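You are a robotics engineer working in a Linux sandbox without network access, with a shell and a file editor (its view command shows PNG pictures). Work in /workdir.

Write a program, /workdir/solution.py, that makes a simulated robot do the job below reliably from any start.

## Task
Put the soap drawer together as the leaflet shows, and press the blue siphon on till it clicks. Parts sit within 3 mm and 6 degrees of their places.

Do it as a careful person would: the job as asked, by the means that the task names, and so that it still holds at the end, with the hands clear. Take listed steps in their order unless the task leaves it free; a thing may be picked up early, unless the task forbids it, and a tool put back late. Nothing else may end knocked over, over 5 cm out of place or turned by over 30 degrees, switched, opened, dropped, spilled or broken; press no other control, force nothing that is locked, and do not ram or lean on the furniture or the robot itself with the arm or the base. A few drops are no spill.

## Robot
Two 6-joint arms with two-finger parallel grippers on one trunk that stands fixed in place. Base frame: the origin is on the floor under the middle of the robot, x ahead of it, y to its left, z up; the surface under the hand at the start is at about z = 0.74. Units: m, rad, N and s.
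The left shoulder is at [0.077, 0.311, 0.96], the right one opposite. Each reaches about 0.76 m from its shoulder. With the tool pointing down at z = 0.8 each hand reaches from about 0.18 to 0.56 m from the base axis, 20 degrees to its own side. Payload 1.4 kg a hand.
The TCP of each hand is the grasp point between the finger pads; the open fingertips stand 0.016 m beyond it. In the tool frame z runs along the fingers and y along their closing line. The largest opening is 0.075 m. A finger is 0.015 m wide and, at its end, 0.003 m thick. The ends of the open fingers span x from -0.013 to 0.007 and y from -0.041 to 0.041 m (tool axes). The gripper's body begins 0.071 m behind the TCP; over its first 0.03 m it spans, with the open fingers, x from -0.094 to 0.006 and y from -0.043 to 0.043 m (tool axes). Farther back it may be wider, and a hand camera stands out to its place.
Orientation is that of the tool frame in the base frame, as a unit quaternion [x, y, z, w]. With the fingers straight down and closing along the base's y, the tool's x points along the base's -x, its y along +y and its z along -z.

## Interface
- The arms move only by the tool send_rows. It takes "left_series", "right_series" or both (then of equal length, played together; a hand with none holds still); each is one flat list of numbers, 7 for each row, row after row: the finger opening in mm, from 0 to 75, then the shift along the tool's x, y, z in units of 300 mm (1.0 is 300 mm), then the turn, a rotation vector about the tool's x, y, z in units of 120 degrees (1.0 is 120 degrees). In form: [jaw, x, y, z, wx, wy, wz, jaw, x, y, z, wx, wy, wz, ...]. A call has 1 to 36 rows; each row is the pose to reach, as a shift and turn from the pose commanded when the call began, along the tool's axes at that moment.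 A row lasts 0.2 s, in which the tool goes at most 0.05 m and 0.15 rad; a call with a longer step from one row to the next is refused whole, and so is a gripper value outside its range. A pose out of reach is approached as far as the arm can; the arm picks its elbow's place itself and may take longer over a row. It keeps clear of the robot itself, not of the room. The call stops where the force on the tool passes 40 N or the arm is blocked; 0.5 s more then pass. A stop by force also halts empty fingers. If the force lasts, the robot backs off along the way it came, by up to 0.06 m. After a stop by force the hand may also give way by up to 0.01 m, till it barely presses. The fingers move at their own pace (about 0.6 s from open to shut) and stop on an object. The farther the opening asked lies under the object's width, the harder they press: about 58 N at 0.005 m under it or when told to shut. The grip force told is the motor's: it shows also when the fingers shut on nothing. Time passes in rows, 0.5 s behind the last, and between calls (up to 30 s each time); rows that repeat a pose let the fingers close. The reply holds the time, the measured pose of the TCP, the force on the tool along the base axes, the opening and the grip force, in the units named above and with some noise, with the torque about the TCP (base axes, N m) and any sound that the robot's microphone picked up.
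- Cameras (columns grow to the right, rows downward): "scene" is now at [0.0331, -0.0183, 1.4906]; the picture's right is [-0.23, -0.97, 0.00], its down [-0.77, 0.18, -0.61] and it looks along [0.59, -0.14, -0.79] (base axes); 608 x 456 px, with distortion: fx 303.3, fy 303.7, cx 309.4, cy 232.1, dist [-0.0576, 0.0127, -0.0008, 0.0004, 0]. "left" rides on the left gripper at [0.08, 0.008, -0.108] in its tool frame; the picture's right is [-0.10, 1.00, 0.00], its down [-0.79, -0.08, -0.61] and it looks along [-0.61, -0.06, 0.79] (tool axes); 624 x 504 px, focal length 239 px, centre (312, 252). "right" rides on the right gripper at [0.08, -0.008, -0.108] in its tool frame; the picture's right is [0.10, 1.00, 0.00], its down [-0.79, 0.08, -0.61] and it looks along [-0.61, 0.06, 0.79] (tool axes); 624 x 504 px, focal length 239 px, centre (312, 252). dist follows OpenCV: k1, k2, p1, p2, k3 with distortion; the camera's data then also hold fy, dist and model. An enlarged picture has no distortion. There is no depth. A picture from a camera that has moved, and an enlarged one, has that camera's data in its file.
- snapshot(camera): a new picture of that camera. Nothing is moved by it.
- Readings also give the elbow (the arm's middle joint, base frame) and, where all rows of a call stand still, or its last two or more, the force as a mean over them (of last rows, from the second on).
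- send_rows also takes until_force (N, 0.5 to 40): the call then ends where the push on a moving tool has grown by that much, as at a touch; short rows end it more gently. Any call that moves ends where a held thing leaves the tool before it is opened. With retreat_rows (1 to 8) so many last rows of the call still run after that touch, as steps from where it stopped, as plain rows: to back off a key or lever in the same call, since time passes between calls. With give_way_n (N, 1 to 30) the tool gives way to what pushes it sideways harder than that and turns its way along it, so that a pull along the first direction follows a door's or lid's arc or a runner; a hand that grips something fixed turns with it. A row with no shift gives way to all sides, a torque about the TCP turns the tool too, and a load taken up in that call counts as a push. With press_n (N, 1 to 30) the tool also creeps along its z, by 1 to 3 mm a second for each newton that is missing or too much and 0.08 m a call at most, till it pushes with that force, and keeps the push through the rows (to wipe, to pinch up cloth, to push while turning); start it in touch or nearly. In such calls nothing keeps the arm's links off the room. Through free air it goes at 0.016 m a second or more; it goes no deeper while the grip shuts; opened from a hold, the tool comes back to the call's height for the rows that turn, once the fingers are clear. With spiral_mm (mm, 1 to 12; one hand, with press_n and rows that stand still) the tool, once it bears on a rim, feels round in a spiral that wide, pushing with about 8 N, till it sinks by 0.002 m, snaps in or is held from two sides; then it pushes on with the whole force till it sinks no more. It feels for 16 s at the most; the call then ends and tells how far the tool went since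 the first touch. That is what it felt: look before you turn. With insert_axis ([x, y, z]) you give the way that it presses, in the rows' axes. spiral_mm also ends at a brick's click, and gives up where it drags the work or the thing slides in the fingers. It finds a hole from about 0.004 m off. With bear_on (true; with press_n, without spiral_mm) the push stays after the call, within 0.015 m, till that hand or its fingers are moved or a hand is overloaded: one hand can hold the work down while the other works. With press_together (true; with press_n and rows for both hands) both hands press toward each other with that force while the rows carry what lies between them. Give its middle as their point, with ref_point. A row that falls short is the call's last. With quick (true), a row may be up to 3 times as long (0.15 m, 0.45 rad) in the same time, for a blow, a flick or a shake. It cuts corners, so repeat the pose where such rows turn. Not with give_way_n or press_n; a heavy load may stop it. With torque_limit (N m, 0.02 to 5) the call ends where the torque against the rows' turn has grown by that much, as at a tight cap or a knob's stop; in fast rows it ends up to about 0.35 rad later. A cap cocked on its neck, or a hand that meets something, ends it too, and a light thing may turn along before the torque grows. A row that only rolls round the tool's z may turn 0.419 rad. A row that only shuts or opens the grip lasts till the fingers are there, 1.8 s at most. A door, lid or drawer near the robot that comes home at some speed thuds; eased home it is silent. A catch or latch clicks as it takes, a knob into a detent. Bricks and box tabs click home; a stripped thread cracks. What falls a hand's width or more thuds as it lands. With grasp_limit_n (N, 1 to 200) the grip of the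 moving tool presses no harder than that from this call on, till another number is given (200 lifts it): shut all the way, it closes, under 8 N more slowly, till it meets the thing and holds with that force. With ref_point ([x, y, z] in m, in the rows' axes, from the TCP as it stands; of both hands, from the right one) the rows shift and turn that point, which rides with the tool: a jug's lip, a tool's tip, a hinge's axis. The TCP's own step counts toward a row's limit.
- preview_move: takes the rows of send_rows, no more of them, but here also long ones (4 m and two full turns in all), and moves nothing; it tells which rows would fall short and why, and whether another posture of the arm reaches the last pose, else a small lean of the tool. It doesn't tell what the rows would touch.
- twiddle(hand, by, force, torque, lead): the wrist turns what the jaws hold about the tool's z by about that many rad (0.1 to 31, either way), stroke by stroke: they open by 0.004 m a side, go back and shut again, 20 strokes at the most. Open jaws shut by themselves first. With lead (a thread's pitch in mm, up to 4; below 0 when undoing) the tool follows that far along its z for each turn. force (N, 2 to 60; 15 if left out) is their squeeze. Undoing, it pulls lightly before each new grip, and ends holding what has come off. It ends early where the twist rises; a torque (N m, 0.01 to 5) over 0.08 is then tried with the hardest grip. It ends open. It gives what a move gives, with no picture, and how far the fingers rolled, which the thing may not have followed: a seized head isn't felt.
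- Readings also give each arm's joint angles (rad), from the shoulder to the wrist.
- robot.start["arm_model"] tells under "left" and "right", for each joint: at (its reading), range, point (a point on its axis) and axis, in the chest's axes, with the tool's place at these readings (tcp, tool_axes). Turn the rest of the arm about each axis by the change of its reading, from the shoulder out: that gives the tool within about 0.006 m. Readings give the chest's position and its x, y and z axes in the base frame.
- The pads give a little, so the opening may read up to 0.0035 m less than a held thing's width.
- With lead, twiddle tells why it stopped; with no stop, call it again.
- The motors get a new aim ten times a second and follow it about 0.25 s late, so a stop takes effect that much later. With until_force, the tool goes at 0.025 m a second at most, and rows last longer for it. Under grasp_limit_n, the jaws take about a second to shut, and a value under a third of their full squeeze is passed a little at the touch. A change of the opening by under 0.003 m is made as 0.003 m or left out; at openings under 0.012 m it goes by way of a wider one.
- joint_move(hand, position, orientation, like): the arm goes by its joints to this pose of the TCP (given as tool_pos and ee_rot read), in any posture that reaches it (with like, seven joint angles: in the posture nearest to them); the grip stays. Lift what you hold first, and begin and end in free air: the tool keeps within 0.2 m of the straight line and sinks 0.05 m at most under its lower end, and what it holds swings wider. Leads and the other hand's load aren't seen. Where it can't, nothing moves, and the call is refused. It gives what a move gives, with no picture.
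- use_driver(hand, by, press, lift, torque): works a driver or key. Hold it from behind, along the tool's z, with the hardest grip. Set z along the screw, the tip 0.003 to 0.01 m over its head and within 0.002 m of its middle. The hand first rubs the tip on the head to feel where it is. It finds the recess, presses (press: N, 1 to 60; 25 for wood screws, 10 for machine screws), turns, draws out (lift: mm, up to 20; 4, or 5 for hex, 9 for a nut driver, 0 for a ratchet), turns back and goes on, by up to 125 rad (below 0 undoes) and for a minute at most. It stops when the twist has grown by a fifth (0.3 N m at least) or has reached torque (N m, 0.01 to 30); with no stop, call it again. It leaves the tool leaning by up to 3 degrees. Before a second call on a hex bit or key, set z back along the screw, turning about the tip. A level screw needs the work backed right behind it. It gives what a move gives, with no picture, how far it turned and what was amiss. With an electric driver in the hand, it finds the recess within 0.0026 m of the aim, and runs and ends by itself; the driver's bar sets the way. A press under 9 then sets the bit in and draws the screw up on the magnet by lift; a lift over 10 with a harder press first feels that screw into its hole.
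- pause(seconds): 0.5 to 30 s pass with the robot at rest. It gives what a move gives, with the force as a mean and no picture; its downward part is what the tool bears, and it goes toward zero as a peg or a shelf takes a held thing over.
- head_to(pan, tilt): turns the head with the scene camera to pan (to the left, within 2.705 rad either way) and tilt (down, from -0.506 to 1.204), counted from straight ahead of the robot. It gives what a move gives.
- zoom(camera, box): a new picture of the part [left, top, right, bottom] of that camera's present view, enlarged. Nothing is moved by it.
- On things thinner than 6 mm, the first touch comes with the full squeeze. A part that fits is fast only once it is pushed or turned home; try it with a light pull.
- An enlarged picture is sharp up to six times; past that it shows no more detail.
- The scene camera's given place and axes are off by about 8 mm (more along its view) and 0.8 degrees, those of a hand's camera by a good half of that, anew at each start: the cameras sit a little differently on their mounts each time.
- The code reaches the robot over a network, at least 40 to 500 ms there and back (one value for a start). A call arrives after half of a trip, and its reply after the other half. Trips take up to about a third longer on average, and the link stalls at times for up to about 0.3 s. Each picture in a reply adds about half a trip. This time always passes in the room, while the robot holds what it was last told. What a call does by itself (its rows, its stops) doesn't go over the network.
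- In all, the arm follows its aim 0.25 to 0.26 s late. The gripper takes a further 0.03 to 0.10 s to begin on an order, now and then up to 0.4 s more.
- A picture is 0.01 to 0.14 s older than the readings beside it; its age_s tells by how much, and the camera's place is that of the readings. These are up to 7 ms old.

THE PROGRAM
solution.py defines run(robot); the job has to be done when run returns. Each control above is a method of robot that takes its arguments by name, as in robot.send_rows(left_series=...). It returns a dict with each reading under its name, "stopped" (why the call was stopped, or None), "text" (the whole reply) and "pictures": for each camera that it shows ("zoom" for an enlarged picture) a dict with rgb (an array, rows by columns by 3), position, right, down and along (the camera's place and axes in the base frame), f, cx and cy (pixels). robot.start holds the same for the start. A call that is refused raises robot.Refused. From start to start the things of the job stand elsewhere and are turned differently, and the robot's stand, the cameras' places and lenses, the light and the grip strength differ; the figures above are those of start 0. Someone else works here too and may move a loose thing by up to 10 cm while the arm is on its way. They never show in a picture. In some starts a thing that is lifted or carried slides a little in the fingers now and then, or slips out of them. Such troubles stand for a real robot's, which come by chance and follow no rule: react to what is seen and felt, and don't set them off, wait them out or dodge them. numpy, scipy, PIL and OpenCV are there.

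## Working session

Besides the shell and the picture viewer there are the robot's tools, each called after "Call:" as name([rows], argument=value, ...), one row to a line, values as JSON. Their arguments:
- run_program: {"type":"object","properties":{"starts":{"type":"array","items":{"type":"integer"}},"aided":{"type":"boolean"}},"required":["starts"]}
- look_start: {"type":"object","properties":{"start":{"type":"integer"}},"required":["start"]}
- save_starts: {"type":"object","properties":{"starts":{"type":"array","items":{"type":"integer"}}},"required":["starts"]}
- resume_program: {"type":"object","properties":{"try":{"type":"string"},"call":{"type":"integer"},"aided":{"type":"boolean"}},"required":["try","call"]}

Start 0 reads:
time_s: 0.0
left_tool_pos: [0.2585, 0.4669, 0.9685]
left_ee_rot: [-0.002, 1.0, 0.004, 0.001]
left_contact_force: [0.2, 0.3, -0.5]
left_ft_torque: [0.02, -0.01, 0.0]
left_opening: 0.075
left_gripper_force: 0.1
left_joint angles: [-0.599, 0.08, 0.0, 1.785, 1.269, 1.578, -0.595]
left_elbow: [0.0939, 0.3228, 1.2232]
right_tool_pos: [0.2647, -0.4596, 0.9686]
right_ee_rot: [0.003, 1.0, -0.004, -0.001]
right_contact_force: [-0.2, -0.1, 0.2]
right_ft_torque: [-0.02, 0.05, -0.04]
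right_opening: 0.075
right_gripper_force: 0.1
right_joint angles: [-0.567, 0.087, 0.0, 1.78, 1.271, 1.58, -0.562]
right_elbow: [0.0961, -0.323, 1.223]
chest position: [-0.0, -0.0001, 0.9599]
chest axes: [[1.0, 0.0, 0.0], [0.0, 1.0, 0.0], [0.0, 0.0, 1.0]]
head pan, tilt: [-0.227, 0.915]
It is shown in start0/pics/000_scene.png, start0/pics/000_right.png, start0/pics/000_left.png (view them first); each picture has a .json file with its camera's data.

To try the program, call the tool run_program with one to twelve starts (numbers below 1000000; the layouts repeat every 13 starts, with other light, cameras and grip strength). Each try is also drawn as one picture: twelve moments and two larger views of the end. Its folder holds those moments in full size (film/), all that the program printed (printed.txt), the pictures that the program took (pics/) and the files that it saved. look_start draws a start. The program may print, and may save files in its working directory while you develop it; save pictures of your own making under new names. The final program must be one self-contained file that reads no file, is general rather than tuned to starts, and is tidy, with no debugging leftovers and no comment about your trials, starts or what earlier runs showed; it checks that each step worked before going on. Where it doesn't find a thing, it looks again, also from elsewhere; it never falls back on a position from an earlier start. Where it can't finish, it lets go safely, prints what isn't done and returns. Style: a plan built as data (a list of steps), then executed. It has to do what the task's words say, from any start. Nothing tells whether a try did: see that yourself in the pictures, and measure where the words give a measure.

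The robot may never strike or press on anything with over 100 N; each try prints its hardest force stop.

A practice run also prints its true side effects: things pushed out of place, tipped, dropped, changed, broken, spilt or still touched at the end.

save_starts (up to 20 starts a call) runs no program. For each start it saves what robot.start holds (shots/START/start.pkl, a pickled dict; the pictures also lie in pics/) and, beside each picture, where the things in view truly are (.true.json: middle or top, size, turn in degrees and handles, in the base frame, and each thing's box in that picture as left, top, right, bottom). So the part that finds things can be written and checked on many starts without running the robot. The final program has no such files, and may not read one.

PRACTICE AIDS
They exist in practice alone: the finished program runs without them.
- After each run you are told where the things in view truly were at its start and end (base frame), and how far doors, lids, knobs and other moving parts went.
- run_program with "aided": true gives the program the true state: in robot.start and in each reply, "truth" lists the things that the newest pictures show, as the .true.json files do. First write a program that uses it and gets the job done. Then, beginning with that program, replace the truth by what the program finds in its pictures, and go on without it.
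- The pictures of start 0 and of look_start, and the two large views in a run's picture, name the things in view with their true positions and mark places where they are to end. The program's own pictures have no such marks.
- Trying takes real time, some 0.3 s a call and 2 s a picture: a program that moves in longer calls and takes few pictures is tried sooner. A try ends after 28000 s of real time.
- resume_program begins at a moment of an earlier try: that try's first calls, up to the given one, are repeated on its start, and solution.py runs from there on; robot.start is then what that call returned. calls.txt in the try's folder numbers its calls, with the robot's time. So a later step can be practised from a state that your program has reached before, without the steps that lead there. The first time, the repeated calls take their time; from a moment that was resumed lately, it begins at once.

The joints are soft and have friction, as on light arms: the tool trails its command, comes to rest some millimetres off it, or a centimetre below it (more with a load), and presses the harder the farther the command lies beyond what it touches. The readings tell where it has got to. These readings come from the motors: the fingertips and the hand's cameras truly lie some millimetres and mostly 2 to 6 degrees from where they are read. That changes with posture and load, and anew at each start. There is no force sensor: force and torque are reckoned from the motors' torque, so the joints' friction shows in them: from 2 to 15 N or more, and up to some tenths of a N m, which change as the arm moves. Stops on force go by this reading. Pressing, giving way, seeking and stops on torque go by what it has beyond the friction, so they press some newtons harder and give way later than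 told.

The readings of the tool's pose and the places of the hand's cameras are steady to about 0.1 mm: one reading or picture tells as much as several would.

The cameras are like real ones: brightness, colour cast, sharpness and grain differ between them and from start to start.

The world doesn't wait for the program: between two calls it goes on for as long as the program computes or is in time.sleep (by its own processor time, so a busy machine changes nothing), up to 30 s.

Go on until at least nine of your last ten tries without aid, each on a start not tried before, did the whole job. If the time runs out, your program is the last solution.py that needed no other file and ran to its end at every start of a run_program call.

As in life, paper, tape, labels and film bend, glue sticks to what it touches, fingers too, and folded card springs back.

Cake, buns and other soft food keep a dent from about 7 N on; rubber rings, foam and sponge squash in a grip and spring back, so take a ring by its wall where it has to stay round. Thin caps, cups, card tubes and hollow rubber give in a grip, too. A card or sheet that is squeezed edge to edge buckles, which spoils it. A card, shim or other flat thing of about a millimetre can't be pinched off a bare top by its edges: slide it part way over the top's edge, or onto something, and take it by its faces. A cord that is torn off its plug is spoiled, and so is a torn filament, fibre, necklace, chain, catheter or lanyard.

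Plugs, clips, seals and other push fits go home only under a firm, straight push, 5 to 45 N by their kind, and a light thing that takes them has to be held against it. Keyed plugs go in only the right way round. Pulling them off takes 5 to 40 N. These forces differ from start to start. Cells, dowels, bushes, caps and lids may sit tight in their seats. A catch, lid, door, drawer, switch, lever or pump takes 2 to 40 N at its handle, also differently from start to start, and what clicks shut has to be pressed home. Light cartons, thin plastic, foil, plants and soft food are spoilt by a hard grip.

```bash
cd /workdir; ls -laR . | head -50; cat start0/pics/*.json; nproc; free -g; python3 -V
```

```text
.:
total 16
drwxr-xr-x  4 agent agent 4096 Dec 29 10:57 .
drwxr-xr-x 22 root  root  4096 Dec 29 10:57 ..
drwxr-xr-x  2 agent agent 4096 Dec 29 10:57 pics
drwxr-xr-x  3 agent agent 4096 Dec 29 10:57 start0

./pics:
total 8
drwxr-xr-x 2 agent agent 4096 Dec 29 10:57 .
drwxr-xr-x 4 agent agent 4096 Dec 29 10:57 ..

./start0:
total 12
drwxr-xr-x 3 agent agent 4096 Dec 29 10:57 .
drwxr-xr-x 4 agent agent 4096 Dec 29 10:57 ..
drwxr-xr-x 2 agent agent 4096 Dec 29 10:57 pics

./start0/pics:
total 1156
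drwxr-xr-x 2 agent agent   4096 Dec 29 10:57 .
drwxr-xr-x 3 agent agent   4096 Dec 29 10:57 ..
-rw-r--r-- 1 agent agent    196 Jan  1  1970 000_left.json
-rw-r--r-- 1 agent agent 393381 Jan  1  1970 000_left.png
-rw-r--r-- 1 agent agent    195 Jan  1  1970 000_right.json
-rw-r--r-- 1 agent agent 379210 Jan  1  1970 000_right.png
-rw-r--r-- 1 agent agent    278 Jan  1  1970 000_scene.json
-rw-r--r-- 1 agent agent 382002 Jan  1  1970 000_scene.png
{"position": [0.1786, 0.4741, 1.0752], "right": [0.0944, 0.9955, 0.0083], "down": [0.7867, -0.0797, 0.612], "along": [0.61, -0.0512, -0.7908], "f": 239.1, "cx": 312.0, "cy": 252.0, "age_s": 0.035}{"position": [0.1848, -0.466, 1.0764], "right": [-0.0917, 0.9958, -0.01], "down": [0.7887, 0.0789, 0.6097], "along": [0.6079, 0.048, -0.7926], "f": 239.1, "cx": 312.0, "cy": 252.0, "age_s": 0.05}{"position": [0.0331, -0.0183, 1.4906], "right": [-0.2251, -0.9743, 0.0], "down": [-0.772, 0.1784, -0.6101], "along": [0.5944, -0.1373, -0.7923], "f": 303.3, "cx": 309.4, "cy": 232.1, "fy": 303.7, "dist": [-0.0576, 0.0127, -0.0008, 0.0004, 0], "model": "radial", "age_s": 0.048}2
               total        used        free      shared  buff/cache   available
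Mem:               3           0           3           0           0           3
Swap:              0           0           0
Python 3.13.15
```

View /workdir/start0/pics/000_scene.png

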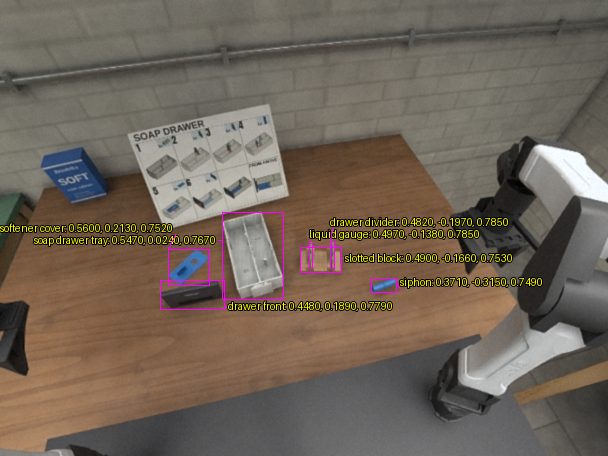

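View /workdir/start0/pics/000_right.png

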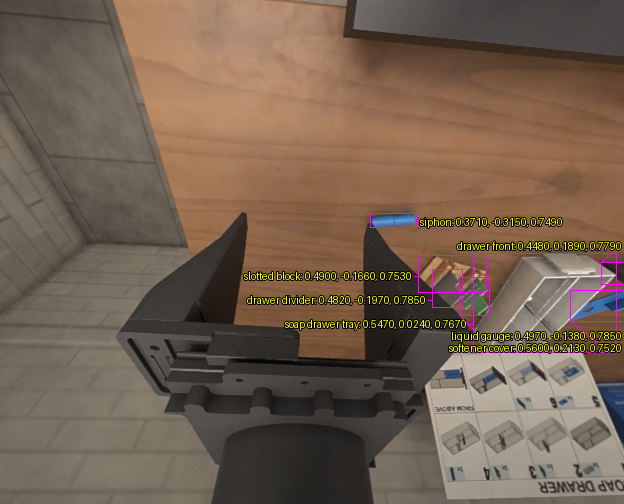

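View /workdir/start0/pics/000_left.png

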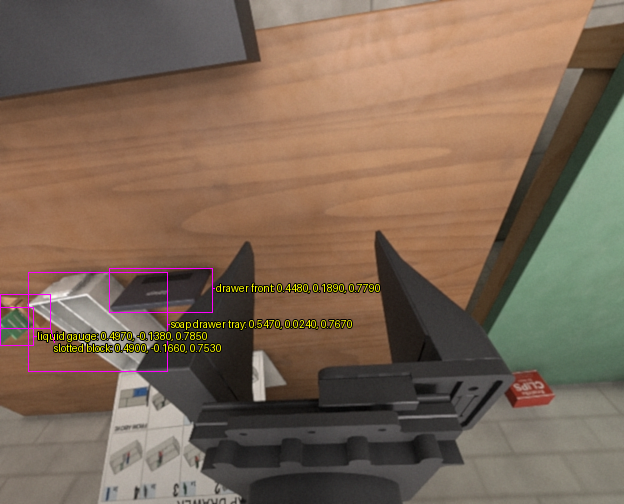

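```bash
cd /workdir; cat > solution.py <<'E'
import numpy as np
def run(robot):
    print(robot.start.keys())
    for k,v in robot.start.items():
        if k not in('pictures',): print(k, v)
    for box in ([120,95,300,230],[125,115,215,185],[195,100,285,170],[135,165,225,232],[205,150,295,218],[200,205,326,305],[150,240,240,315],[290,230,370,290],[360,260,420,305]):
        r=robot.zoom(camera='scene',box=box)
        p=r['pictures']['zoom']; print(p['rgb'].shape,{k:v for k,v in p.items() if k!='rgb'})
    print(r)
E
```

```text
(no output)
```

Call:
run_program(starts=[0], aided=true)

```text
start 0: the program ran to its end; ended at 1 s after 9 calls; force stops 0; side effects: none; picture: runs/001_start0/film.png
truly, at the start (base frame, m): soap drawer tray middle [0.547, 0.024, 0.767], turned 6.0 degrees; liquid gauge middle [0.497, -0.138, 0.785], turned -105.0 degrees; drawer divider middle [0.482, -0.197, 0.785], turned -105.0 degrees; softener cover middle [0.56, 0.213, 0.752], turned -48.0 degrees; drawer front middle [0.448, 0.189, 0.779], turned 1.0 degrees; siphon middle [0.371, -0.315, 0.749], turned 98.0 degrees; slotted block middle [0.49, -0.166, 0.753], turned -105.0 degrees
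truly, at the end (base frame, m): soap drawer tray middle [0.547, 0.024, 0.767], turned 6.0 degrees; liquid gauge middle [0.497, -0.138, 0.785], turned -105.0 degrees; drawer divider middle [0.482, -0.197, 0.785], turned -105.0 degrees; softener cover middle [0.56, 0.213, 0.752], turned -48.0 degrees; drawer front middle [0.448, 0.189, 0.779], turned 1.0 degrees; siphon middle [0.371, -0.315, 0.749], turned 98.0 degrees; slotted block middle [0.49, -0.166, 0.753], turned -105.0 degrees
': -505.1, 'cy': -278.3, 'age_s': 0.021}
{'stopped': None, 'text': '9.95 times; it has an f, cx and cy of its own', '9.95 times; it has an f, cx and cy of its own': '', 'truth': [{'name': 'soap drawer tray', 'centre': [0.547, 0.024, 0.767], 'size': [0.248, 0.12, 0.055], 'yaw': 6.0, 'tilt': 0, 'foot_top_z': [0.74, 0.795]}, {'name': 'liquid gauge', 'centre': [0.497, -0.138, 0.785], 'size': [0.003, 0.054, 0.074], 'yaw': -105.0, 'tilt': 2, 'foot_top_z': [0.748, 0.822]}, {'name': 'drawer divider', 'centre': [0.482, -0.197, 0.785], 'size': [0.003, 0.054, 0.074], 'yaw': -105.0, 'tilt': 2, 'foot_top_z': [0.748, 0.822]}, {'name': 'softener cover', 'centre': [0.56, 0.213, 0.752], 'size': [0.11, 0.054, 0.024], 'yaw': -48.0, 'tilt': 0, 'foot_top_z': [0.74, 0.764]}, {'name': 'drawer front', 'centre': [0.448, 0.189, 0.779], 'size': [0.022, 0.144, 0.078], 'yaw': 1.0, 'tilt': 0, 'foot_top_z': [0.74, 0.818]}, {'name': 'siphon', 'centre': [0.371, -0.315, 0.749], 'size': [0.018, 0.018, 0.068], 'yaw': 98.0, 'tilt': 90, 'foot_top_z': [0.74, 0.758]}, {'name': 'slotted block', 'centre': [0.49, -0.166, 0.753], 'size': [0.116, 0.068, 0.026], 'yaw': -105.0, 'tilt': 0, 'foot_top_z': [0.74, 0.766]}], 'pictures': {'zoom': {'position': array([ 0.0331, -0.0183,  1.4906]), 'right': array([-0.2251, -0.9743,  0.    ]), 'down':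 array([-0.772 ,  0.1784, -0.6101]), 'along': array([ 0.5944, -0.1373, -0.7923]), 'f': 3019.0, 'cx': -505.1, 'cy': -278.3, 'age_s': 0.021, 'rgb': array([[[108,  79,  59],
        [109,  81,  60],
        [109,  79,  58],
        ...,
        [113,  84,  64],
        [113,  84,  65],
        [114,  85,  63]],

       [[110,  81,  61],
        [110,  81,  60],
        [107,  78,  56],
        ...,
        [112,  84,  63],
        [115,  86,  65],
        [114,  85,  64]],

       [[107,  79,  58],
        [108,  78,  57],
        [107,  79,  58],
        ...,
        [113,  86,  62],
        [116,  89,  66],
        [115,  88,  65]],

       ...,

       [[127,  96,  70],
        [131,  98,  73],
        [128,  95,  72],
        ...,
        [127,  96,  68],
        [127,  94,  68],
        [127,  92,  67]],

       [[126,  94,  70],
        [127,  96,  71],
        [126,  95,  71],
        ...,
        [127,  96,  69],
        [127,  95,  69],
        [126,  94,  67]],

       [[134,  98,  75],
        [130,  98,  73],
        [127,  97,  71],
        ...,
        [127,  94,  68],
        [126,  94,  69],
        [128,  95,  70]]], shape=(454, 608, 3), dtype=uint8)}}}
```

Call:
save_starts(starts=[0,1,2,3,4,5,6,7,8,9,10,11,12])

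```text
shots/0: start.pkl, pics/000_scene.true.json, pics/000_right.true.json, pics/000_left.true.json
shots/1: start.pkl, pics/000_scene.true.json, pics/000_right.true.json, pics/000_left.true.json
shots/2: start.pkl, pics/000_scene.true.json, pics/000_right.true.json, pics/000_left.true.json
shots/3: start.pkl, pics/000_scene.true.json, pics/000_right.true.json, pics/000_left.true.json
shots/4: start.pkl, pics/000_scene.true.json, pics/000_right.true.json, pics/000_left.true.json
shots/5: start.pkl, pics/000_scene.true.json, pics/000_right.true.json, pics/000_left.true.json
shots/6: start.pkl, pics/000_scene.true.json, pics/000_right.true.json, pics/000_left.true.json
shots/7: start.pkl, pics/000_scene.true.json, pics/000_right.true.json, pics/000_left.true.json
shots/8: start.pkl, pics/000_scene.true.json, pics/000_right.true.json, pics/000_left.true.json
shots/9: start.pkl, pics/000_scene.true.json, pics/000_right.true.json, pics/000_left.true.json
shots/10: start.pkl, pics/000_scene.true.json, pics/000_right.true.json, pics/000_left.true.json
shots/11: start.pkl, pics/000_scene.true.json, pics/000_right.true.json, pics/000_left.true.json
shots/12: start.pkl, pics/000_scene.true.json, pics/000_right.true.json, pics/000_left.true.json
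```

```bash
cd /workdir; ls -R runs/001_start0; head -c 5000 runs/001_start0/printed.txt; cat shots/0/pics/000_scene.true.json
```

```text
runs/001_start0:
calls.txt
film
film.png
pics
printed.txt
solution.py

runs/001_start0/film:
00_0s.png
01_0s.png
02_0s.png
03_0s.png
04_0s.png
05_0s.png
06_1s.png
07_1s.png
08_1s.png
09_1s.png
10_1s.png
11_1s.png

runs/001_start0/pics:
000_left.json
000_left.png
000_right.json
000_right.png
000_scene.json
000_scene.png
001_zoom.json
001_zoom.png
002_zoom.json
002_zoom.png
003_zoom.json
003_zoom.png
004_zoom.json
004_zoom.png
005_zoom.json
005_zoom.png
006_zoom.json
006_zoom.png
007_zoom.json
007_zoom.png
008_zoom.json
008_zoom.png
009_zoom.json
009_zoom.png
dict_keys(['stopped', 'text', 'time_s', 'left_tool_pos', 'left_ee_rot', 'left_contact_force', 'left_ft_torque', 'left_opening', 'left_gripper_force', 'left_joint angles', 'left_elbow', 'right_tool_pos', 'right_ee_rot', 'right_contact_force', 'right_ft_torque', 'right_opening', 'right_gripper_force', 'right_joint angles', 'right_elbow', 'chest position', 'chest axes', 'head pan, tilt', 'truth', 'pictures', 'arm_model'])
stopped None
text time_s: 0.0
left_tool_pos: [0.2585, 0.4669, 0.9685]
left_ee_rot: [-0.002, 1.0, 0.004, 0.001]
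left_contact_force: [0.2, 0.3, -0.5]
left_ft_torque: [0.02, -0.01, 0.0]
left_opening: 0.075
left_gripper_force: 0.1
left_joint angles: [-0.599, 0.08, 0.0, 1.785, 1.269, 1.578, -0.595]
left_elbow: [0.0939, 0.3228, 1.2232]
right_tool_pos: [0.2647, -0.4596, 0.9686]
right_ee_rot: [0.003, 1.0, -0.004, -0.001]
right_contact_force: [-0.2, -0.1, 0.2]
right_ft_torque: [-0.02, 0.05, -0.04]
right_opening: 0.075
right_gripper_force: 0.1
right_joint angles: [-0.567, 0.087, 0.0, 1.78, 1.271, 1.58, -0.562]
right_elbow: [0.0961, -0.323, 1.223]
chest position: [-0.0, -0.0001, 0.9599]
chest axes: [[1.0, 0.0, 0.0], [0.0, 1.0, 0.0], [0.0, 0.0, 1.0]]
head pan, tilt: [-0.227, 0.915]
time_s 0.0
left_tool_pos [0.2585, 0.4669, 0.9685]
left_ee_rot [-0.002, 1.0, 0.004, 0.001]
left_contact_force [0.2, 0.3, -0.5]
left_ft_torque [0.02, -0.01, 0.0]
left_opening 0.075
left_gripper_force 0.1
left_joint angles [-0.599, 0.08, 0.0, 1.785, 1.269, 1.578, -0.595]
left_elbow [0.0939, 0.3228, 1.2232]
right_tool_pos [0.2647, -0.4596, 0.9686]
right_ee_rot [0.003, 1.0, -0.004, -0.001]
right_contact_force [-0.2, -0.1, 0.2]
right_ft_torque [-0.02, 0.05, -0.04]
right_opening 0.075
right_gripper_force 0.1
right_joint angles [-0.567, 0.087, 0.0, 1.78, 1.271, 1.58, -0.562]
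right_elbow [0.0961, -0.323, 1.223]
chest position [-0.0, -0.0001, 0.9599]
chest axes [[1.0, 0.0, 0.0], [0.0, 1.0, 0.0], [0.0, 0.0, 1.0]]
head pan, tilt [-0.227, 0.915]
truth [{'name': 'soap drawer tray', 'centre': [0.547, 0.024, 0.767], 'size': [0.248, 0.12, 0.055], 'yaw': 6.0, 'tilt': 0, 'foot_top_z': [0.74, 0.795]}, {'name': 'liquid gauge', 'centre': [0.497, -0.138, 0.785], 'size': [0.003, 0.054, 0.074], 'yaw': -105.0, 'tilt': 2, 'foot_top_z': [0.748, 0.822]}, {'name': 'drawer divider', 'centre': [0.482, -0.197, 0.785], 'size': [0.003, 0.054, 0.074], 'yaw': -105.0, 'tilt': 2, 'foot_top_z': [0.748, 0.822]}, {'name': 'softener cover', 'centre': [0.56, 0.213, 0.752], 'size': [0.11, 0.054, 0.024], 'yaw': -48.0, 'tilt': 0, 'foot_top_z': [0.74, 0.764]}, {'name': 'drawer front', 'centre': [0.448, 0.189, 0.779], 'size': [0.022, 0.144, 0.078], 'yaw': 1.0, 'tilt': 0, 'foot_top_z': [0.74, 0.818]}, {'name': 'siphon', 'centre': [0.371, -0.315, 0.749], 'size': [0.018, 0.018, 0.068], 'yaw': 98.0, 'tilt': 90, 'foot_top_z': [0.74, 0.758]}, {'name': 'slotted block', 'centre': [0.49, -0.166, 0.753], 'size': [0.116, 0.068, 0.026], 'yaw': -105.0, 'tilt': 0, 'foot_top_z': [0.74, 0.766]}]
arm_model {'left': {'at': [-0.599, 0.08116, 0.0, 1.78617, 1.26851, 1.5776, -0.59551], 'range': [[-2.58309, 3.01942], [-1.53589, 2.05949], [0.0, 0.0], [0.03491, 3.05433], [-1.53589, 1.53589], [0.03491, 3.10669], [-2.05949, 2.05949]], 'point': [[0.06, 0.3, -0.0409], [0.0765, 0.3113, 0.0], [0.0765, 0.3113, 0.0], [0.0942, 0.3233, 0.2631], [0.3022, 0.4653, 0.2489], [0.3352, 0.4878, 0.1751], [0.3026, 0.4659, 0.1396]], 'axis': [[0.0, 0.0, -1.0], [-0.5638, 0.8259, 0.0], [0.0, 0.0, 0.0], [-0.5638, 0.8259, 0.0], [-0.5638, 0.8259, 0.0], [0.8259, 0.5638, 0.0057], [-0.0009, -0.0089, 1.0]], 'slides': [False, False, False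, False, False, False, False], 'tcp': [0.2587, 0.4669, 0.0086], 'tool_axes': [[-1.0, -0.0035, -0.0009], [-0.0035, 1.0, 0.0089], [0.0009, 0.0089, -1.0]]}, 'right': {'at': [-0.56653, 0.08692, 0.0, 1.78024, 1.2713, 1.58005, -0.56147], 'range': [[-2.58309, 3.01942], [-1.53589, 2.05949], [0.0, 0.0], [0.03491, 3.05433], [-1.53589, 1.53589], [0.03491, 3.10669], [-2.05949, 2.05949]], 'point': [[0.06, -0.3, -0.0409], [0.0769, -0.3107, 0.0], [0.0769, -0.3107, 0.0], [0.0962, -0.323, 0.263], [0.3087, -0.4582, 0.2489], [0.3422, -0.4795, 0.175], [0.3088, -0.4586, 0.1396]], 'axis': [[0.0, 0.0, 1.0], [0.5367, 0.8438, 0.0], [0.0, 0.0, 0.0], [0.5367, 0.8438, 0.0], [0.5367, 0.8438, 0.0], [-0.8438, 0.5367, -0.0033], [-0.0022, -0.0095, -1.0]], 'slides': [False, False, False, False, False, False, False], 'tcp': [0.2645, -0.4597, 0.0087], 'tool_axes': [[-1.0, 0.005, 0.0021], [0.005, 0.9999, -0.0095], [-0.0022, -0.0095, -1.0]]}}
(454, 608, 3) {'position': array([ 0.0331, -0.0183,  1.4906]), 'right': array([-0.2251, -0.9743,  0.    ]), 'down': array([-0.772 ,  0.1784, -0.6101]), 'along': array([ 0.5944, -0.1373, -0.7923]), 'f': 990.4, 'cx': 638.5, 'cy': 460.9, 'age_s': 0.018}
(454, 608, 3) {'position': array([ 0.0331, -0.0183,  1.4906]), 'right': array([-0.2251, -0.9743,  0.    ]), 'down': array([-0.772 ,  0.1784, -0.6101]), 'along': array([ 0.5944, -0.1373, -0.7923]), 'f': 1892.8, 'cx': 1192.5, 'cy': 749.6, 'age_s': 0.02{"time_s": 0.0, "things": [{"name": "soap drawer tray", "centre": [0.547, 0.024, 0.767], "size": [0.248, 0.12, 0.055], "yaw": 6.0, "tilt": 0, "foot_top_z": [0.74, 0.795], "box": [222, 212, 283, 299]}, {"name": "liquid gauge", "centre": [0.497, -0.138, 0.785], "size": [0.003, 0.054, 0.074], "yaw": -105.0, "tilt": 2, "foot_top_z": [0.748, 0.822], "box": [309, 243, 312, 268]}, {"name":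 "drawer divider", "centre": [0.482, -0.197, 0.785], "size": [0.003, 0.054, 0.074], "yaw": -105.0, "tilt": 2, "foot_top_z": [0.748, 0.822], "box": [330, 241, 334, 268]}, {"name": "softener cover", "centre": [0.56, 0.213, 0.752], "size": [0.11, 0.054, 0.024], "yaw": -48.0, "tilt": 0, "foot_top_z": [0.74, 0.764], "box": [168, 249, 209, 285]}, {"name": "drawer front", "centre": [0.448, 0.189, 0.779], "size": [0.022, 0.144, 0.078], "yaw": 1.0, "tilt": 0, "foot_top_z": [0.74, 0.818], "box": [160, 280, 224, 309]}, {"name": "siphon", "centre": [0.371, -0.315, 0.749], "size": [0.018, 0.018, 0.068], "yaw": 98.0, "tilt": 90, "foot_top_z": [0.74, 0.758], "box": [371, 278, 396, 292]}, {"name": "slotted block", "centre": [0.49, -0.166, 0.753], "size": [0.116, 0.068, 0.026], "yaw": -105.0, "tilt": 0, "foot_top_z": [0.74, 0.766], "box": [300, 247, 341, 272]}]}
```

View /workdir/runs/001_start0/pics/001_zoom.png

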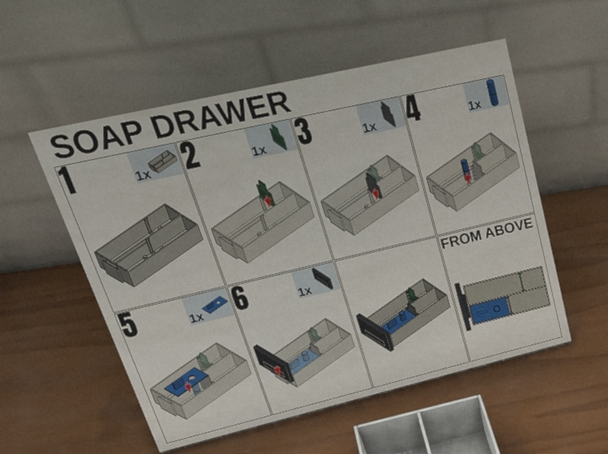

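```bash
cd /workdir; cat > mont.py <<'E'
import sys
from PIL import Image
def mont(files,out,cols=2,scale=1.0):
    ims=[Image.open(f).convert('RGB') if isinstance(f,str) else Image.fromarray(f) for f in files]
    ims=[i.resize((int(i.width*scale),int(i.height*scale)),Image.LANCZOS) for i in ims]
    w=max(i.width for i in ims);h=max(i.height for i in ims)
    rows=(len(ims)+cols-1)//cols
    M=Image.new('RGB',(w*cols,h*rows))
    for k,i in enumerate(ims): M.paste(i,((k%cols)*w,(k//cols)*h))
    M.save(out)
if __name__=='__main__':
    mont(sys.argv[4:],sys.argv[1],int(sys.argv[2]),float(sys.argv[3]))
E
P=runs/001_start0/pics; python3 mont.py /tmp/a.png 2 1.25 $P/00{2,3,4,5}_zoom.png;python3 mont.py /tmp/b.png 2 1.25 $P/00{6,7,8,9}_zoom.png
```

```text
(no output)
```

View /tmp/a.png

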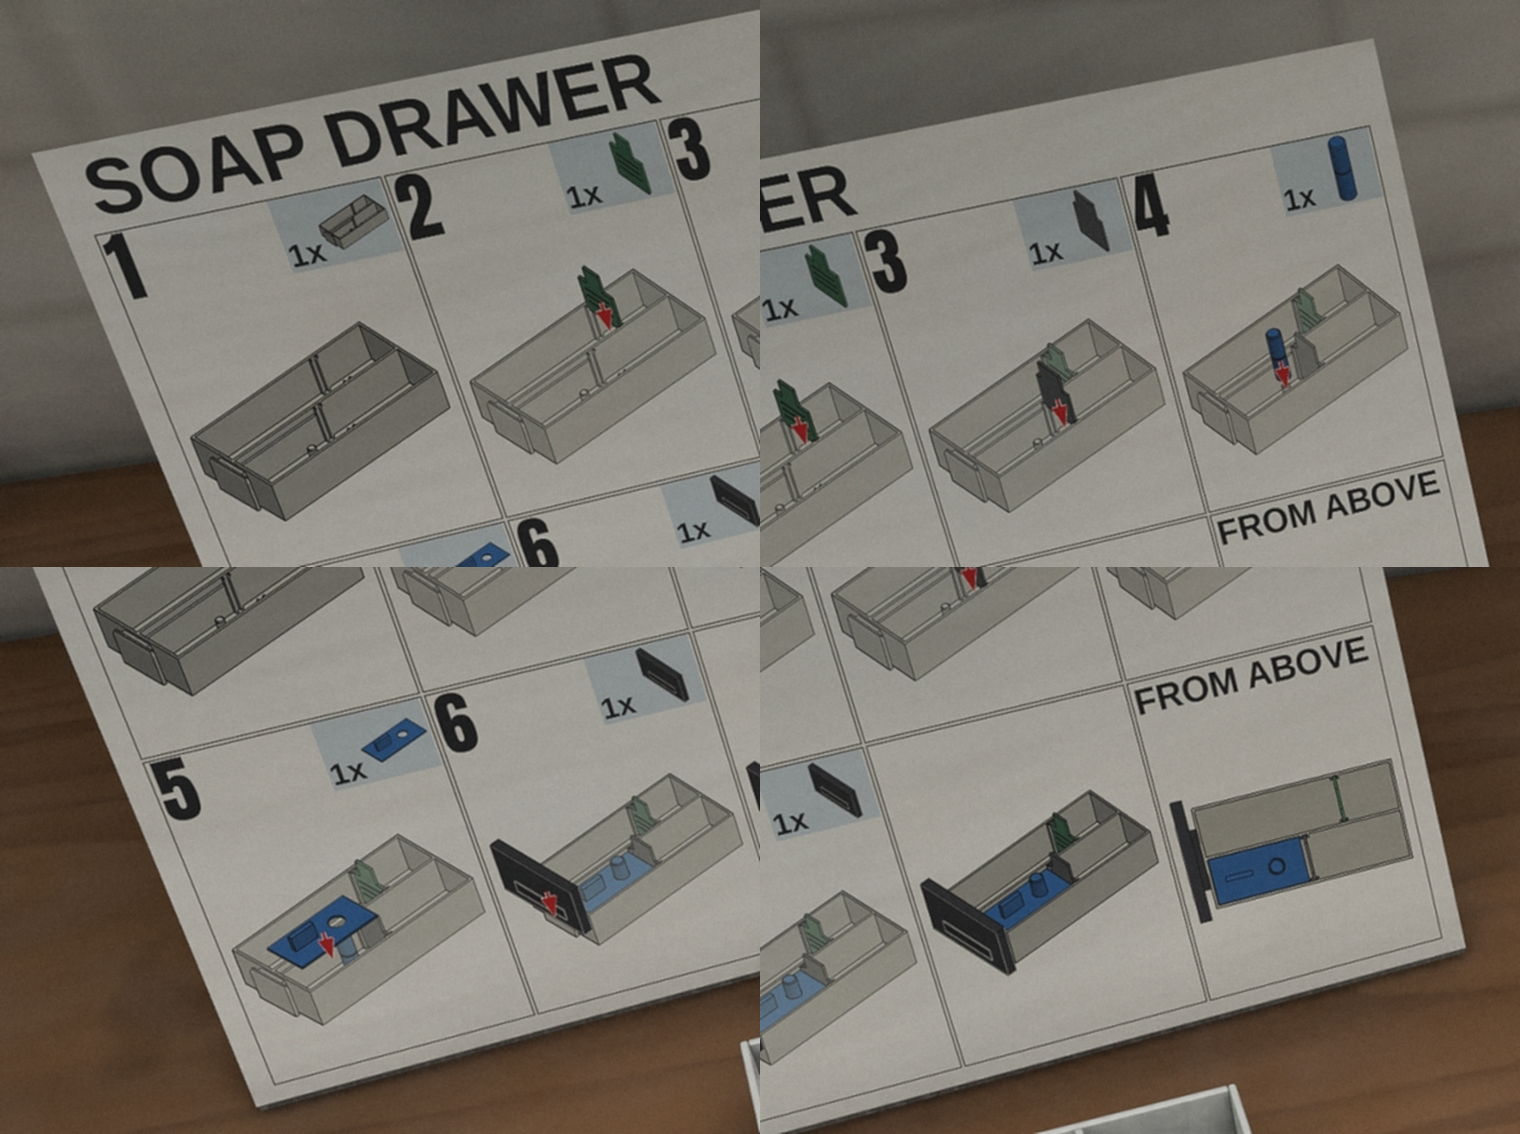

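View /tmp/b.png

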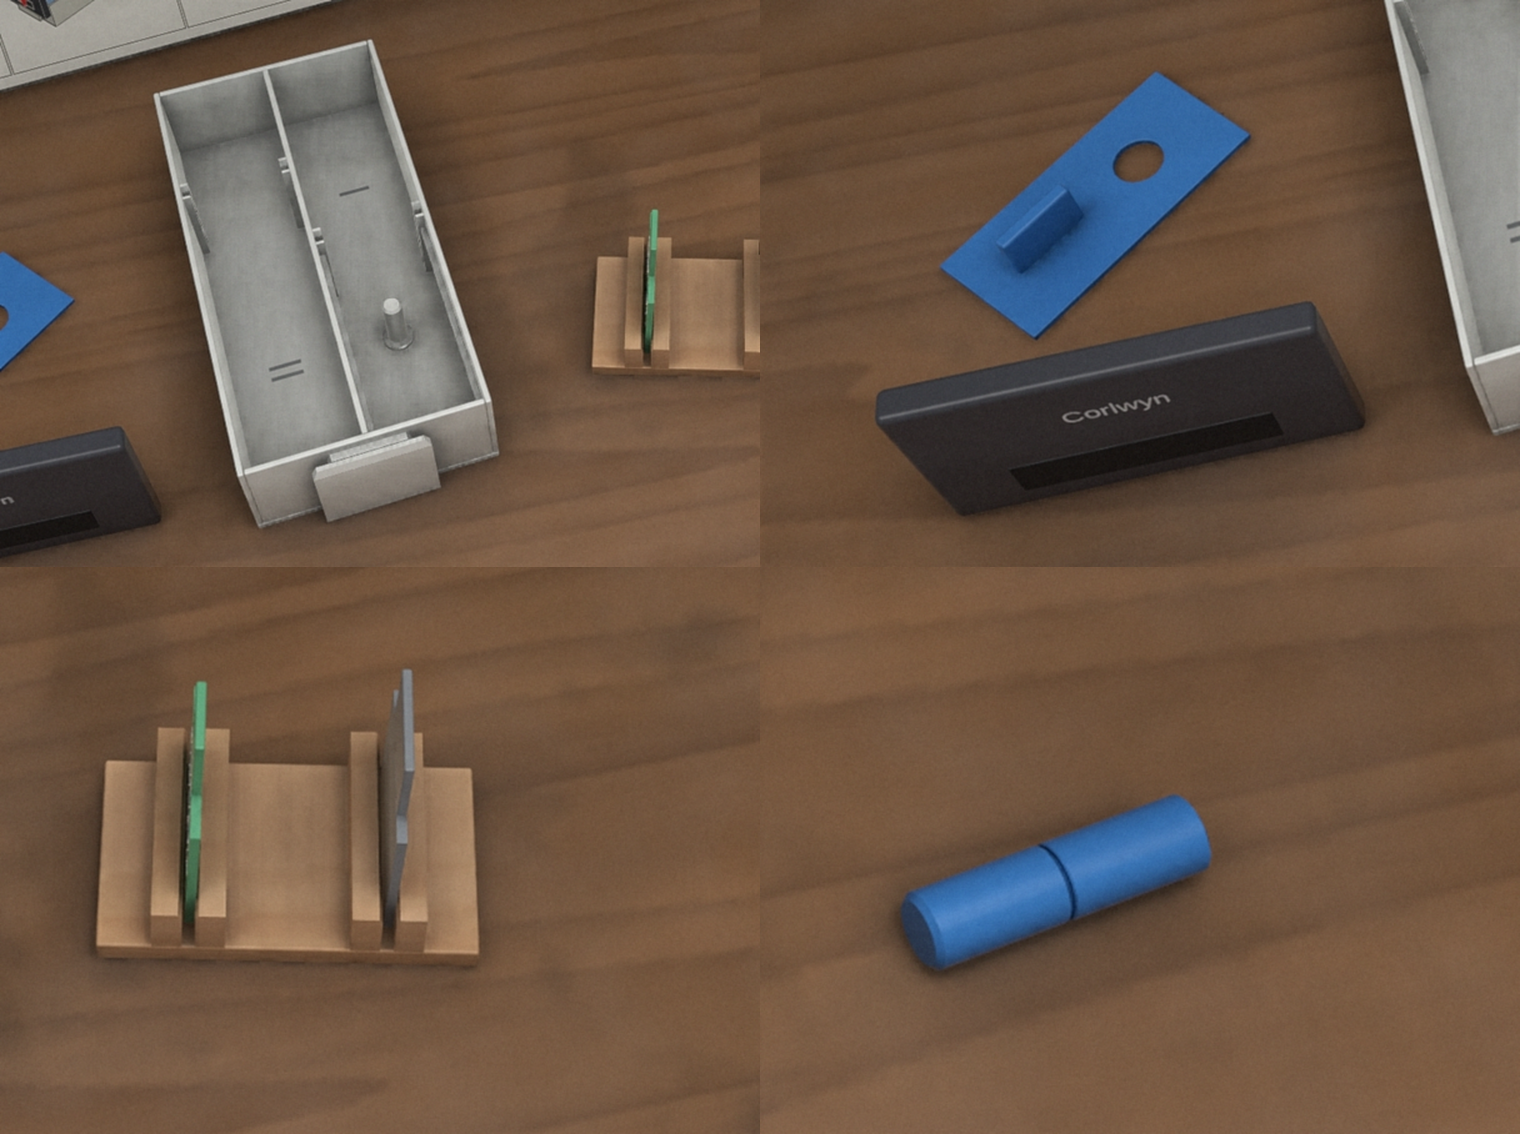

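```bash
cd /workdir; python3 - <<'E'
import json,pickle
from mont import mont
for s in range(13):
    d=pickle.load(open(f'shots/{s}/start.pkl','rb'))
    T={}
    for c in('scene','left','right'):
        for t in json.load(open(f'shots/{s}/pics/000_{c}.true.json'))['things']: T[t['name']]=t
    print(s,d['head pan, tilt'],d['chest position'],d['left_tool_pos'],d['right_tool_pos'])
    for n,t in sorted(T.items()): print('   ',n,t['centre'],t['size'],t['yaw'],t['tilt'],t['foot_top_z'], [k for k in t if k not in('name','centre','size','yaw','tilt','foot_top_z','box')])
mont([f'shots/{s}/pics/000_scene.png' for s in range(1,7)],'/tmp/a.png',3,1)
mont([f'shots/{s}/pics/000_scene.png' for s in range(7,13)],'/tmp/b.png',3,1)
E
```

```text
0 [-0.227, 0.915] [-0.0, -0.0001, 0.9599] [0.2585, 0.4669, 0.9685] [0.2647, -0.4596, 0.9686]
    drawer divider [0.482, -0.197, 0.785] [0.003, 0.054, 0.074] -105.0 2 [0.748, 0.822] []
    drawer front [0.448, 0.189, 0.779] [0.022, 0.144, 0.078] 1.0 0 [0.74, 0.818] []
    liquid gauge [0.497, -0.138, 0.785] [0.003, 0.054, 0.074] -105.0 2 [0.748, 0.822] []
    siphon [0.371, -0.315, 0.749] [0.018, 0.018, 0.068] 98.0 90 [0.74, 0.758] []
    slotted block [0.49, -0.166, 0.753] [0.116, 0.068, 0.026] -105.0 0 [0.74, 0.766] []
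    soap drawer tray [0.547, 0.024, 0.767] [0.248, 0.12, 0.055] 6.0 0 [0.74, 0.795] []
    softener cover [0.56, 0.213, 0.752] [0.11, 0.054, 0.024] -48.0 0 [0.74, 0.764] []
1 [-0.105, 1.11] [0.0001, 0.0, 0.96] [0.2706, 0.4474, 1.0199] [0.2496, -0.4751, 0.9689]
    drawer divider [0.511, -0.269, 0.785] [0.003, 0.054, 0.074] -113.0 2 [0.748, 0.822] []
    drawer front [0.725, 0.198, 0.779] [0.022, 0.144, 0.078] 4.0 0 [0.74, 0.818] []
    liquid gauge [0.535, -0.213, 0.785] [0.003, 0.054, 0.074] -113.0 2 [0.748, 0.822] []
    siphon [0.631, 0.125, 0.749] [0.018, 0.018, 0.068] 93.0 90 [0.74, 0.758] []
    slotted block [0.524, -0.24, 0.753] [0.116, 0.068, 0.026] -113.0 0 [0.74, 0.766] []
    soap drawer tray [0.482, -0.038, 0.767] [0.248, 0.12, 0.055] 158.0 0 [0.74, 0.795] []
    softener cover [0.488, 0.288, 0.752] [0.11, 0.054, 0.024] 137.0 0 [0.74, 0.764] []
2 [-0.08, 1.042] [0.0001, 0.0002, 0.96] [0.2716, 0.4426, 0.9684] [0.3002, -0.1467, 0.9697]
    drawer divider [0.481, -0.303, 0.785] [0.003, 0.054, 0.074] -108.0 2 [0.748, 0.822] []
    drawer front [0.638, 0.162, 0.779] [0.022, 0.144, 0.078] -133.0 0 [0.74, 0.818] []
    siphon [0.635, -0.165, 0.749] [0.018, 0.018, 0.068] 35.0 90 [0.74, 0.758] []
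    slotted block [0.49, -0.273, 0.753] [0.116, 0.068, 0.026] -108.0 0 [0.74, 0.766] []
    soap drawer tray [0.471, -0.019, 0.767] [0.248, 0.12, 0.055] -168.0 0 [0.74, 0.795] []
    softener cover [0.508, 0.193, 0.752] [0.11, 0.054, 0.024] 99.0 0 [0.74, 0.764] []
3 [-0.106, 1.169] [-0.0002, 0.0001, 0.96] [0.2587, 0.4602, 0.9924] [0.2609, -0.4591, 1.026]
    drawer divider [0.591, -0.249, 0.785] [0.003, 0.054, 0.074] -56.0 2 [0.748, 0.822] []
    drawer front [0.53, 0.313, 0.779] [0.022, 0.144, 0.078] 64.0 0 [0.74, 0.818] []
    liquid gauge [0.558, -0.199, 0.785] [0.003, 0.054, 0.074] -56.0 2 [0.748, 0.822] []
    siphon [0.494, -0.344, 0.749] [0.018, 0.018, 0.068] -136.0 90 [0.74, 0.758] []
    soap drawer tray [0.388, -0.025, 0.767] [0.248, 0.12, 0.055] 2.0 0 [0.74, 0.795] []
    softener cover [0.477, 0.161, 0.752] [0.11, 0.054, 0.024] -1.0 0 [0.74, 0.764] []
4 [0.094, 0.894] [-0.0001, -0.0001, 0.9599] [0.2988, 0.1491, 1.0228] [0.2821, -0.4269, 0.9669]
    drawer divider [0.471, -0.187, 0.785] [0.003, 0.054, 0.074] -65.0 2 [0.748, 0.822] []
    drawer front [0.58, 0.353, 0.779] [0.022, 0.144, 0.078] 90.0 0 [0.74, 0.818] []
    liquid gauge [0.445, -0.133, 0.785] [0.003, 0.054, 0.074] -65.0 2 [0.748, 0.822] []
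    siphon [0.287, 0.061, 0.749] [0.018, 0.018, 0.068] -56.0 90 [0.74, 0.758] []
    slotted block [0.458, -0.159, 0.753] [0.116, 0.068, 0.026] -65.0 0 [0.74, 0.766] []
    soap drawer tray [0.55, 0.09, 0.767] [0.248, 0.12, 0.055] -132.0 0 [0.74, 0.795] []
    softener cover [0.34, 0.254, 0.752] [0.11, 0.054, 0.024] 148.0 0 [0.74, 0.764] []
5 [0.201, 0.897] [0.0001, -0.0001, 0.9599] [0.3039, 0.1382, 0.9695] [0.273, -0.4456, 0.9692]
    drawer divider [0.535, -0.203, 0.785] [0.003, 0.054, 0.074] -103.0 2 [0.748, 0.822] []
    drawer front [0.452, 0.232, 0.779] [0.022, 0.144, 0.078] 22.0 0 [0.74, 0.818] []
    liquid gauge [0.548, -0.144, 0.785] [0.003, 0.054, 0.074] -103.0 2 [0.748, 0.822] []
    siphon [0.404, -0.129, 0.749] [0.018, 0.018, 0.068] 0.0 90 [0.74, 0.758] []
    slotted block [0.542, -0.172, 0.753] [0.116, 0.068, 0.026] -103.0 0 [0.74, 0.766] []
    soap drawer tray [0.644, 0.073, 0.767] [0.248, 0.12, 0.055] -116.0 0 [0.74, 0.795] []
    softener cover [0.493, 0.388, 0.752] [0.11, 0.054, 0.024] -12.0 0 [0.74, 0.764] []
6 [0.091, 1.068] [0.0001, 0.0001, 0.96] [0.2899, 0.4206, 0.9681] [0.2257, -0.5022, 0.9953]
    drawer divider [0.464, -0.35, 0.785] [0.003, 0.054, 0.074] -83.0 2 [0.748, 0.822] []
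    drawer front [0.6, 0.121, 0.779] [0.022, 0.144, 0.078] -152.0 0 [0.74, 0.818] []
    liquid gauge [0.457, -0.29, 0.785] [0.003, 0.054, 0.074] -83.0 2 [0.748, 0.822] []
    siphon [0.613, -0.34, 0.749] [0.018, 0.018, 0.068] -45.0 90 [0.74, 0.758] []
    slotted block [0.46, -0.319, 0.753] [0.116, 0.068, 0.026] -83.0 0 [0.74, 0.766] []
    soap drawer tray [0.458, -0.087, 0.767] [0.248, 0.12, 0.055] 164.0 0 [0.74, 0.795] []
    softener cover [0.449, 0.218, 0.752] [0.11, 0.054, 0.024] 112.0 0 [0.74, 0.764] []
7 [0.204, 0.918] [0.0001, -0.0001, 0.96] [0.3219, 0.093, 0.9697] [0.2477, -0.4772, 0.9685]
    drawer divider [0.433, -0.251, 0.785] [0.003, 0.054, 0.074] -63.0 2 [0.748, 0.822] []
    drawer front [0.432, 0.088, 0.779] [0.022, 0.144, 0.078] 168.0 0 [0.74, 0.818] []
    liquid gauge [0.406, -0.197, 0.785] [0.003, 0.054, 0.074] -63.0 2 [0.748, 0.822] []
    siphon [0.585, -0.313, 0.749] [0.018, 0.018, 0.068] 166.0 90 [0.74, 0.758] []
    slotted block [0.418, -0.223, 0.753] [0.116, 0.068, 0.026] -63.0 0 [0.74, 0.766] []
    soap drawer tray [0.606, -0.003, 0.767] [0.248, 0.12, 0.055] -127.0 0 [0.74, 0.795] []
    softener cover [0.357, 0.236, 0.752] [0.11, 0.054, 0.024] 39.0 0 [0.74, 0.764] []
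8 [0.325, 1.018] [-0.0001, 0.0, 0.96] [0.2976, 0.155, 0.9686] [0.3164, -0.1063, 0.969]
    drawer divider [0.455, -0.143, 0.785] [0.003, 0.054, 0.074] -92.0 2 [0.748, 0.822] []
    drawer front [0.624, 0.036, 0.779] [0.022, 0.144, 0.078] 19.0 0 [0.74, 0.818] []
    liquid gauge [0.457, -0.083, 0.785] [0.003, 0.054, 0.074] -92.0 2 [0.748, 0.822] []
    siphon [0.318, 0.124, 0.749] [0.018, 0.018, 0.068] 133.0 90 [0.74, 0.758] []
    slotted block [0.456, -0.112, 0.753] [0.116, 0.068, 0.026] -92.0 0 [0.74, 0.766] []
    soap drawer tray [0.49, 0.127, 0.767] [0.248, 0.12, 0.055] -86.0 0 [0.74, 0.795] []
    softener cover [0.333, 0.365, 0.752] [0.11, 0.054, 0.024] 157.0 0 [0.74, 0.764] []
9 [-0.07, 1.052] [0.0, -0.0, 0.96] [0.3092, 0.1273, 0.9695] [0.2574, -0.4673, 1.0243]
    drawer divider [0.485, -0.291, 0.785] [0.003, 0.054, 0.074] -52.0 2 [0.748, 0.822] []
    drawer front [0.631, 0.287, 0.779] [0.022, 0.144, 0.078] 94.0 0 [0.74, 0.818] []
    liquid gauge [0.447, -0.244, 0.785] [0.003, 0.054, 0.074] -52.0 2 [0.748, 0.822] []
    siphon [0.681, -0.123, 0.749] [0.018, 0.018, 0.068] 157.0 90 [0.74, 0.758] []
    slotted block [0.465, -0.266, 0.753] [0.116, 0.068, 0.026] -52.0 0 [0.74, 0.766] []
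    soap drawer tray [0.42, -0.024, 0.767] [0.248, 0.12, 0.055] -131.0 0 [0.74, 0.795] []
    softener cover [0.422, 0.175, 0.752] [0.11, 0.054, 0.024] 174.0 0 [0.74, 0.764] []
10 [-0.086, 0.986] [0.0002, 0.0, 0.96] [0.3159, 0.1085, 0.9697] [0.2442, -0.4795, 1.0105]
    drawer divider [0.4, -0.333, 0.785] [0.003, 0.054, 0.074] -112.0 2 [0.748, 0.822] []
    drawer front [0.543, 0.212, 0.779] [0.022, 0.144, 0.078] 53.0 0 [0.74, 0.818] []
    liquid gauge [0.422, -0.277, 0.785] [0.003, 0.054, 0.074] -112.0 2 [0.748, 0.822] []
    siphon [0.649, -0.245, 0.749] [0.018, 0.018, 0.068] -23.0 90 [0.74, 0.758] []
    slotted block [0.412, -0.303, 0.753] [0.116, 0.068, 0.026] -112.0 0 [0.74, 0.766] []
    soap drawer tray [0.599, -0.033, 0.767] [0.248, 0.12, 0.055] 68.0 0 [0.74, 0.795] []
    softener cover [0.411, -0.003, 0.752] [0.11, 0.054, 0.024] -61.0 0 [0.74, 0.764] []
11 [0.312, 0.963] [-0.0, 0.0001, 0.9601] [0.294, 0.1576, 1.0085] [0.2632, -0.455, 1.0109]
    drawer divider [0.502, -0.242, 0.785] [0.003, 0.054, 0.074] -117.0 2 [0.748, 0.822] []
    drawer front [0.433, 0.083, 0.779] [0.022, 0.144, 0.078] -59.0 0 [0.74, 0.818] []
    liquid gauge [0.53, -0.188, 0.785] [0.003, 0.054, 0.074] -117.0 2 [0.748, 0.822] []
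    siphon [0.431, -0.047, 0.749] [0.018, 0.018, 0.068] 179.0 90 [0.74, 0.758] []
    slotted block [0.517, -0.214, 0.753] [0.116, 0.068, 0.026] -117.0 0 [0.74, 0.766] []
    soap drawer tray [0.633, 0.101, 0.767] [0.248, 0.12, 0.055] -78.0 0 [0.74, 0.795] []
    softener cover [0.47, 0.247, 0.752] [0.11, 0.054, 0.024] -127.0 0 [0.74, 0.764] []
12 [-0.019, 1.108] [0.0001, -0.0, 0.9599] [0.346, 0.1896, 0.9697] [0.3108, -0.119, 0.97]
    drawer divider [0.488, -0.27, 0.785] [0.003, 0.054, 0.074] -54.0 2 [0.748, 0.822] []
    drawer front [0.574, 0.31, 0.779] [0.022, 0.144, 0.078] 101.0 0 [0.74, 0.818] []
    liquid gauge [0.452, -0.221, 0.785] [0.003, 0.054, 0.074] -54.0 2 [0.748, 0.822] []
    siphon [0.409, -0.366, 0.749] [0.018, 0.018, 0.068] -26.0 90 [0.74, 0.758] []
    slotted block [0.469, -0.244, 0.753] [0.116, 0.068, 0.026] -54.0 0 [0.74, 0.766] []
    soap drawer tray [0.439, 0.01, 0.767] [0.248, 0.12, 0.055] 43.0 0 [0.74, 0.795] []
    softener cover [0.258, 0.237, 0.752] [0.11, 0.054, 0.024] -127.0 0 [0.74, 0.764] []
```

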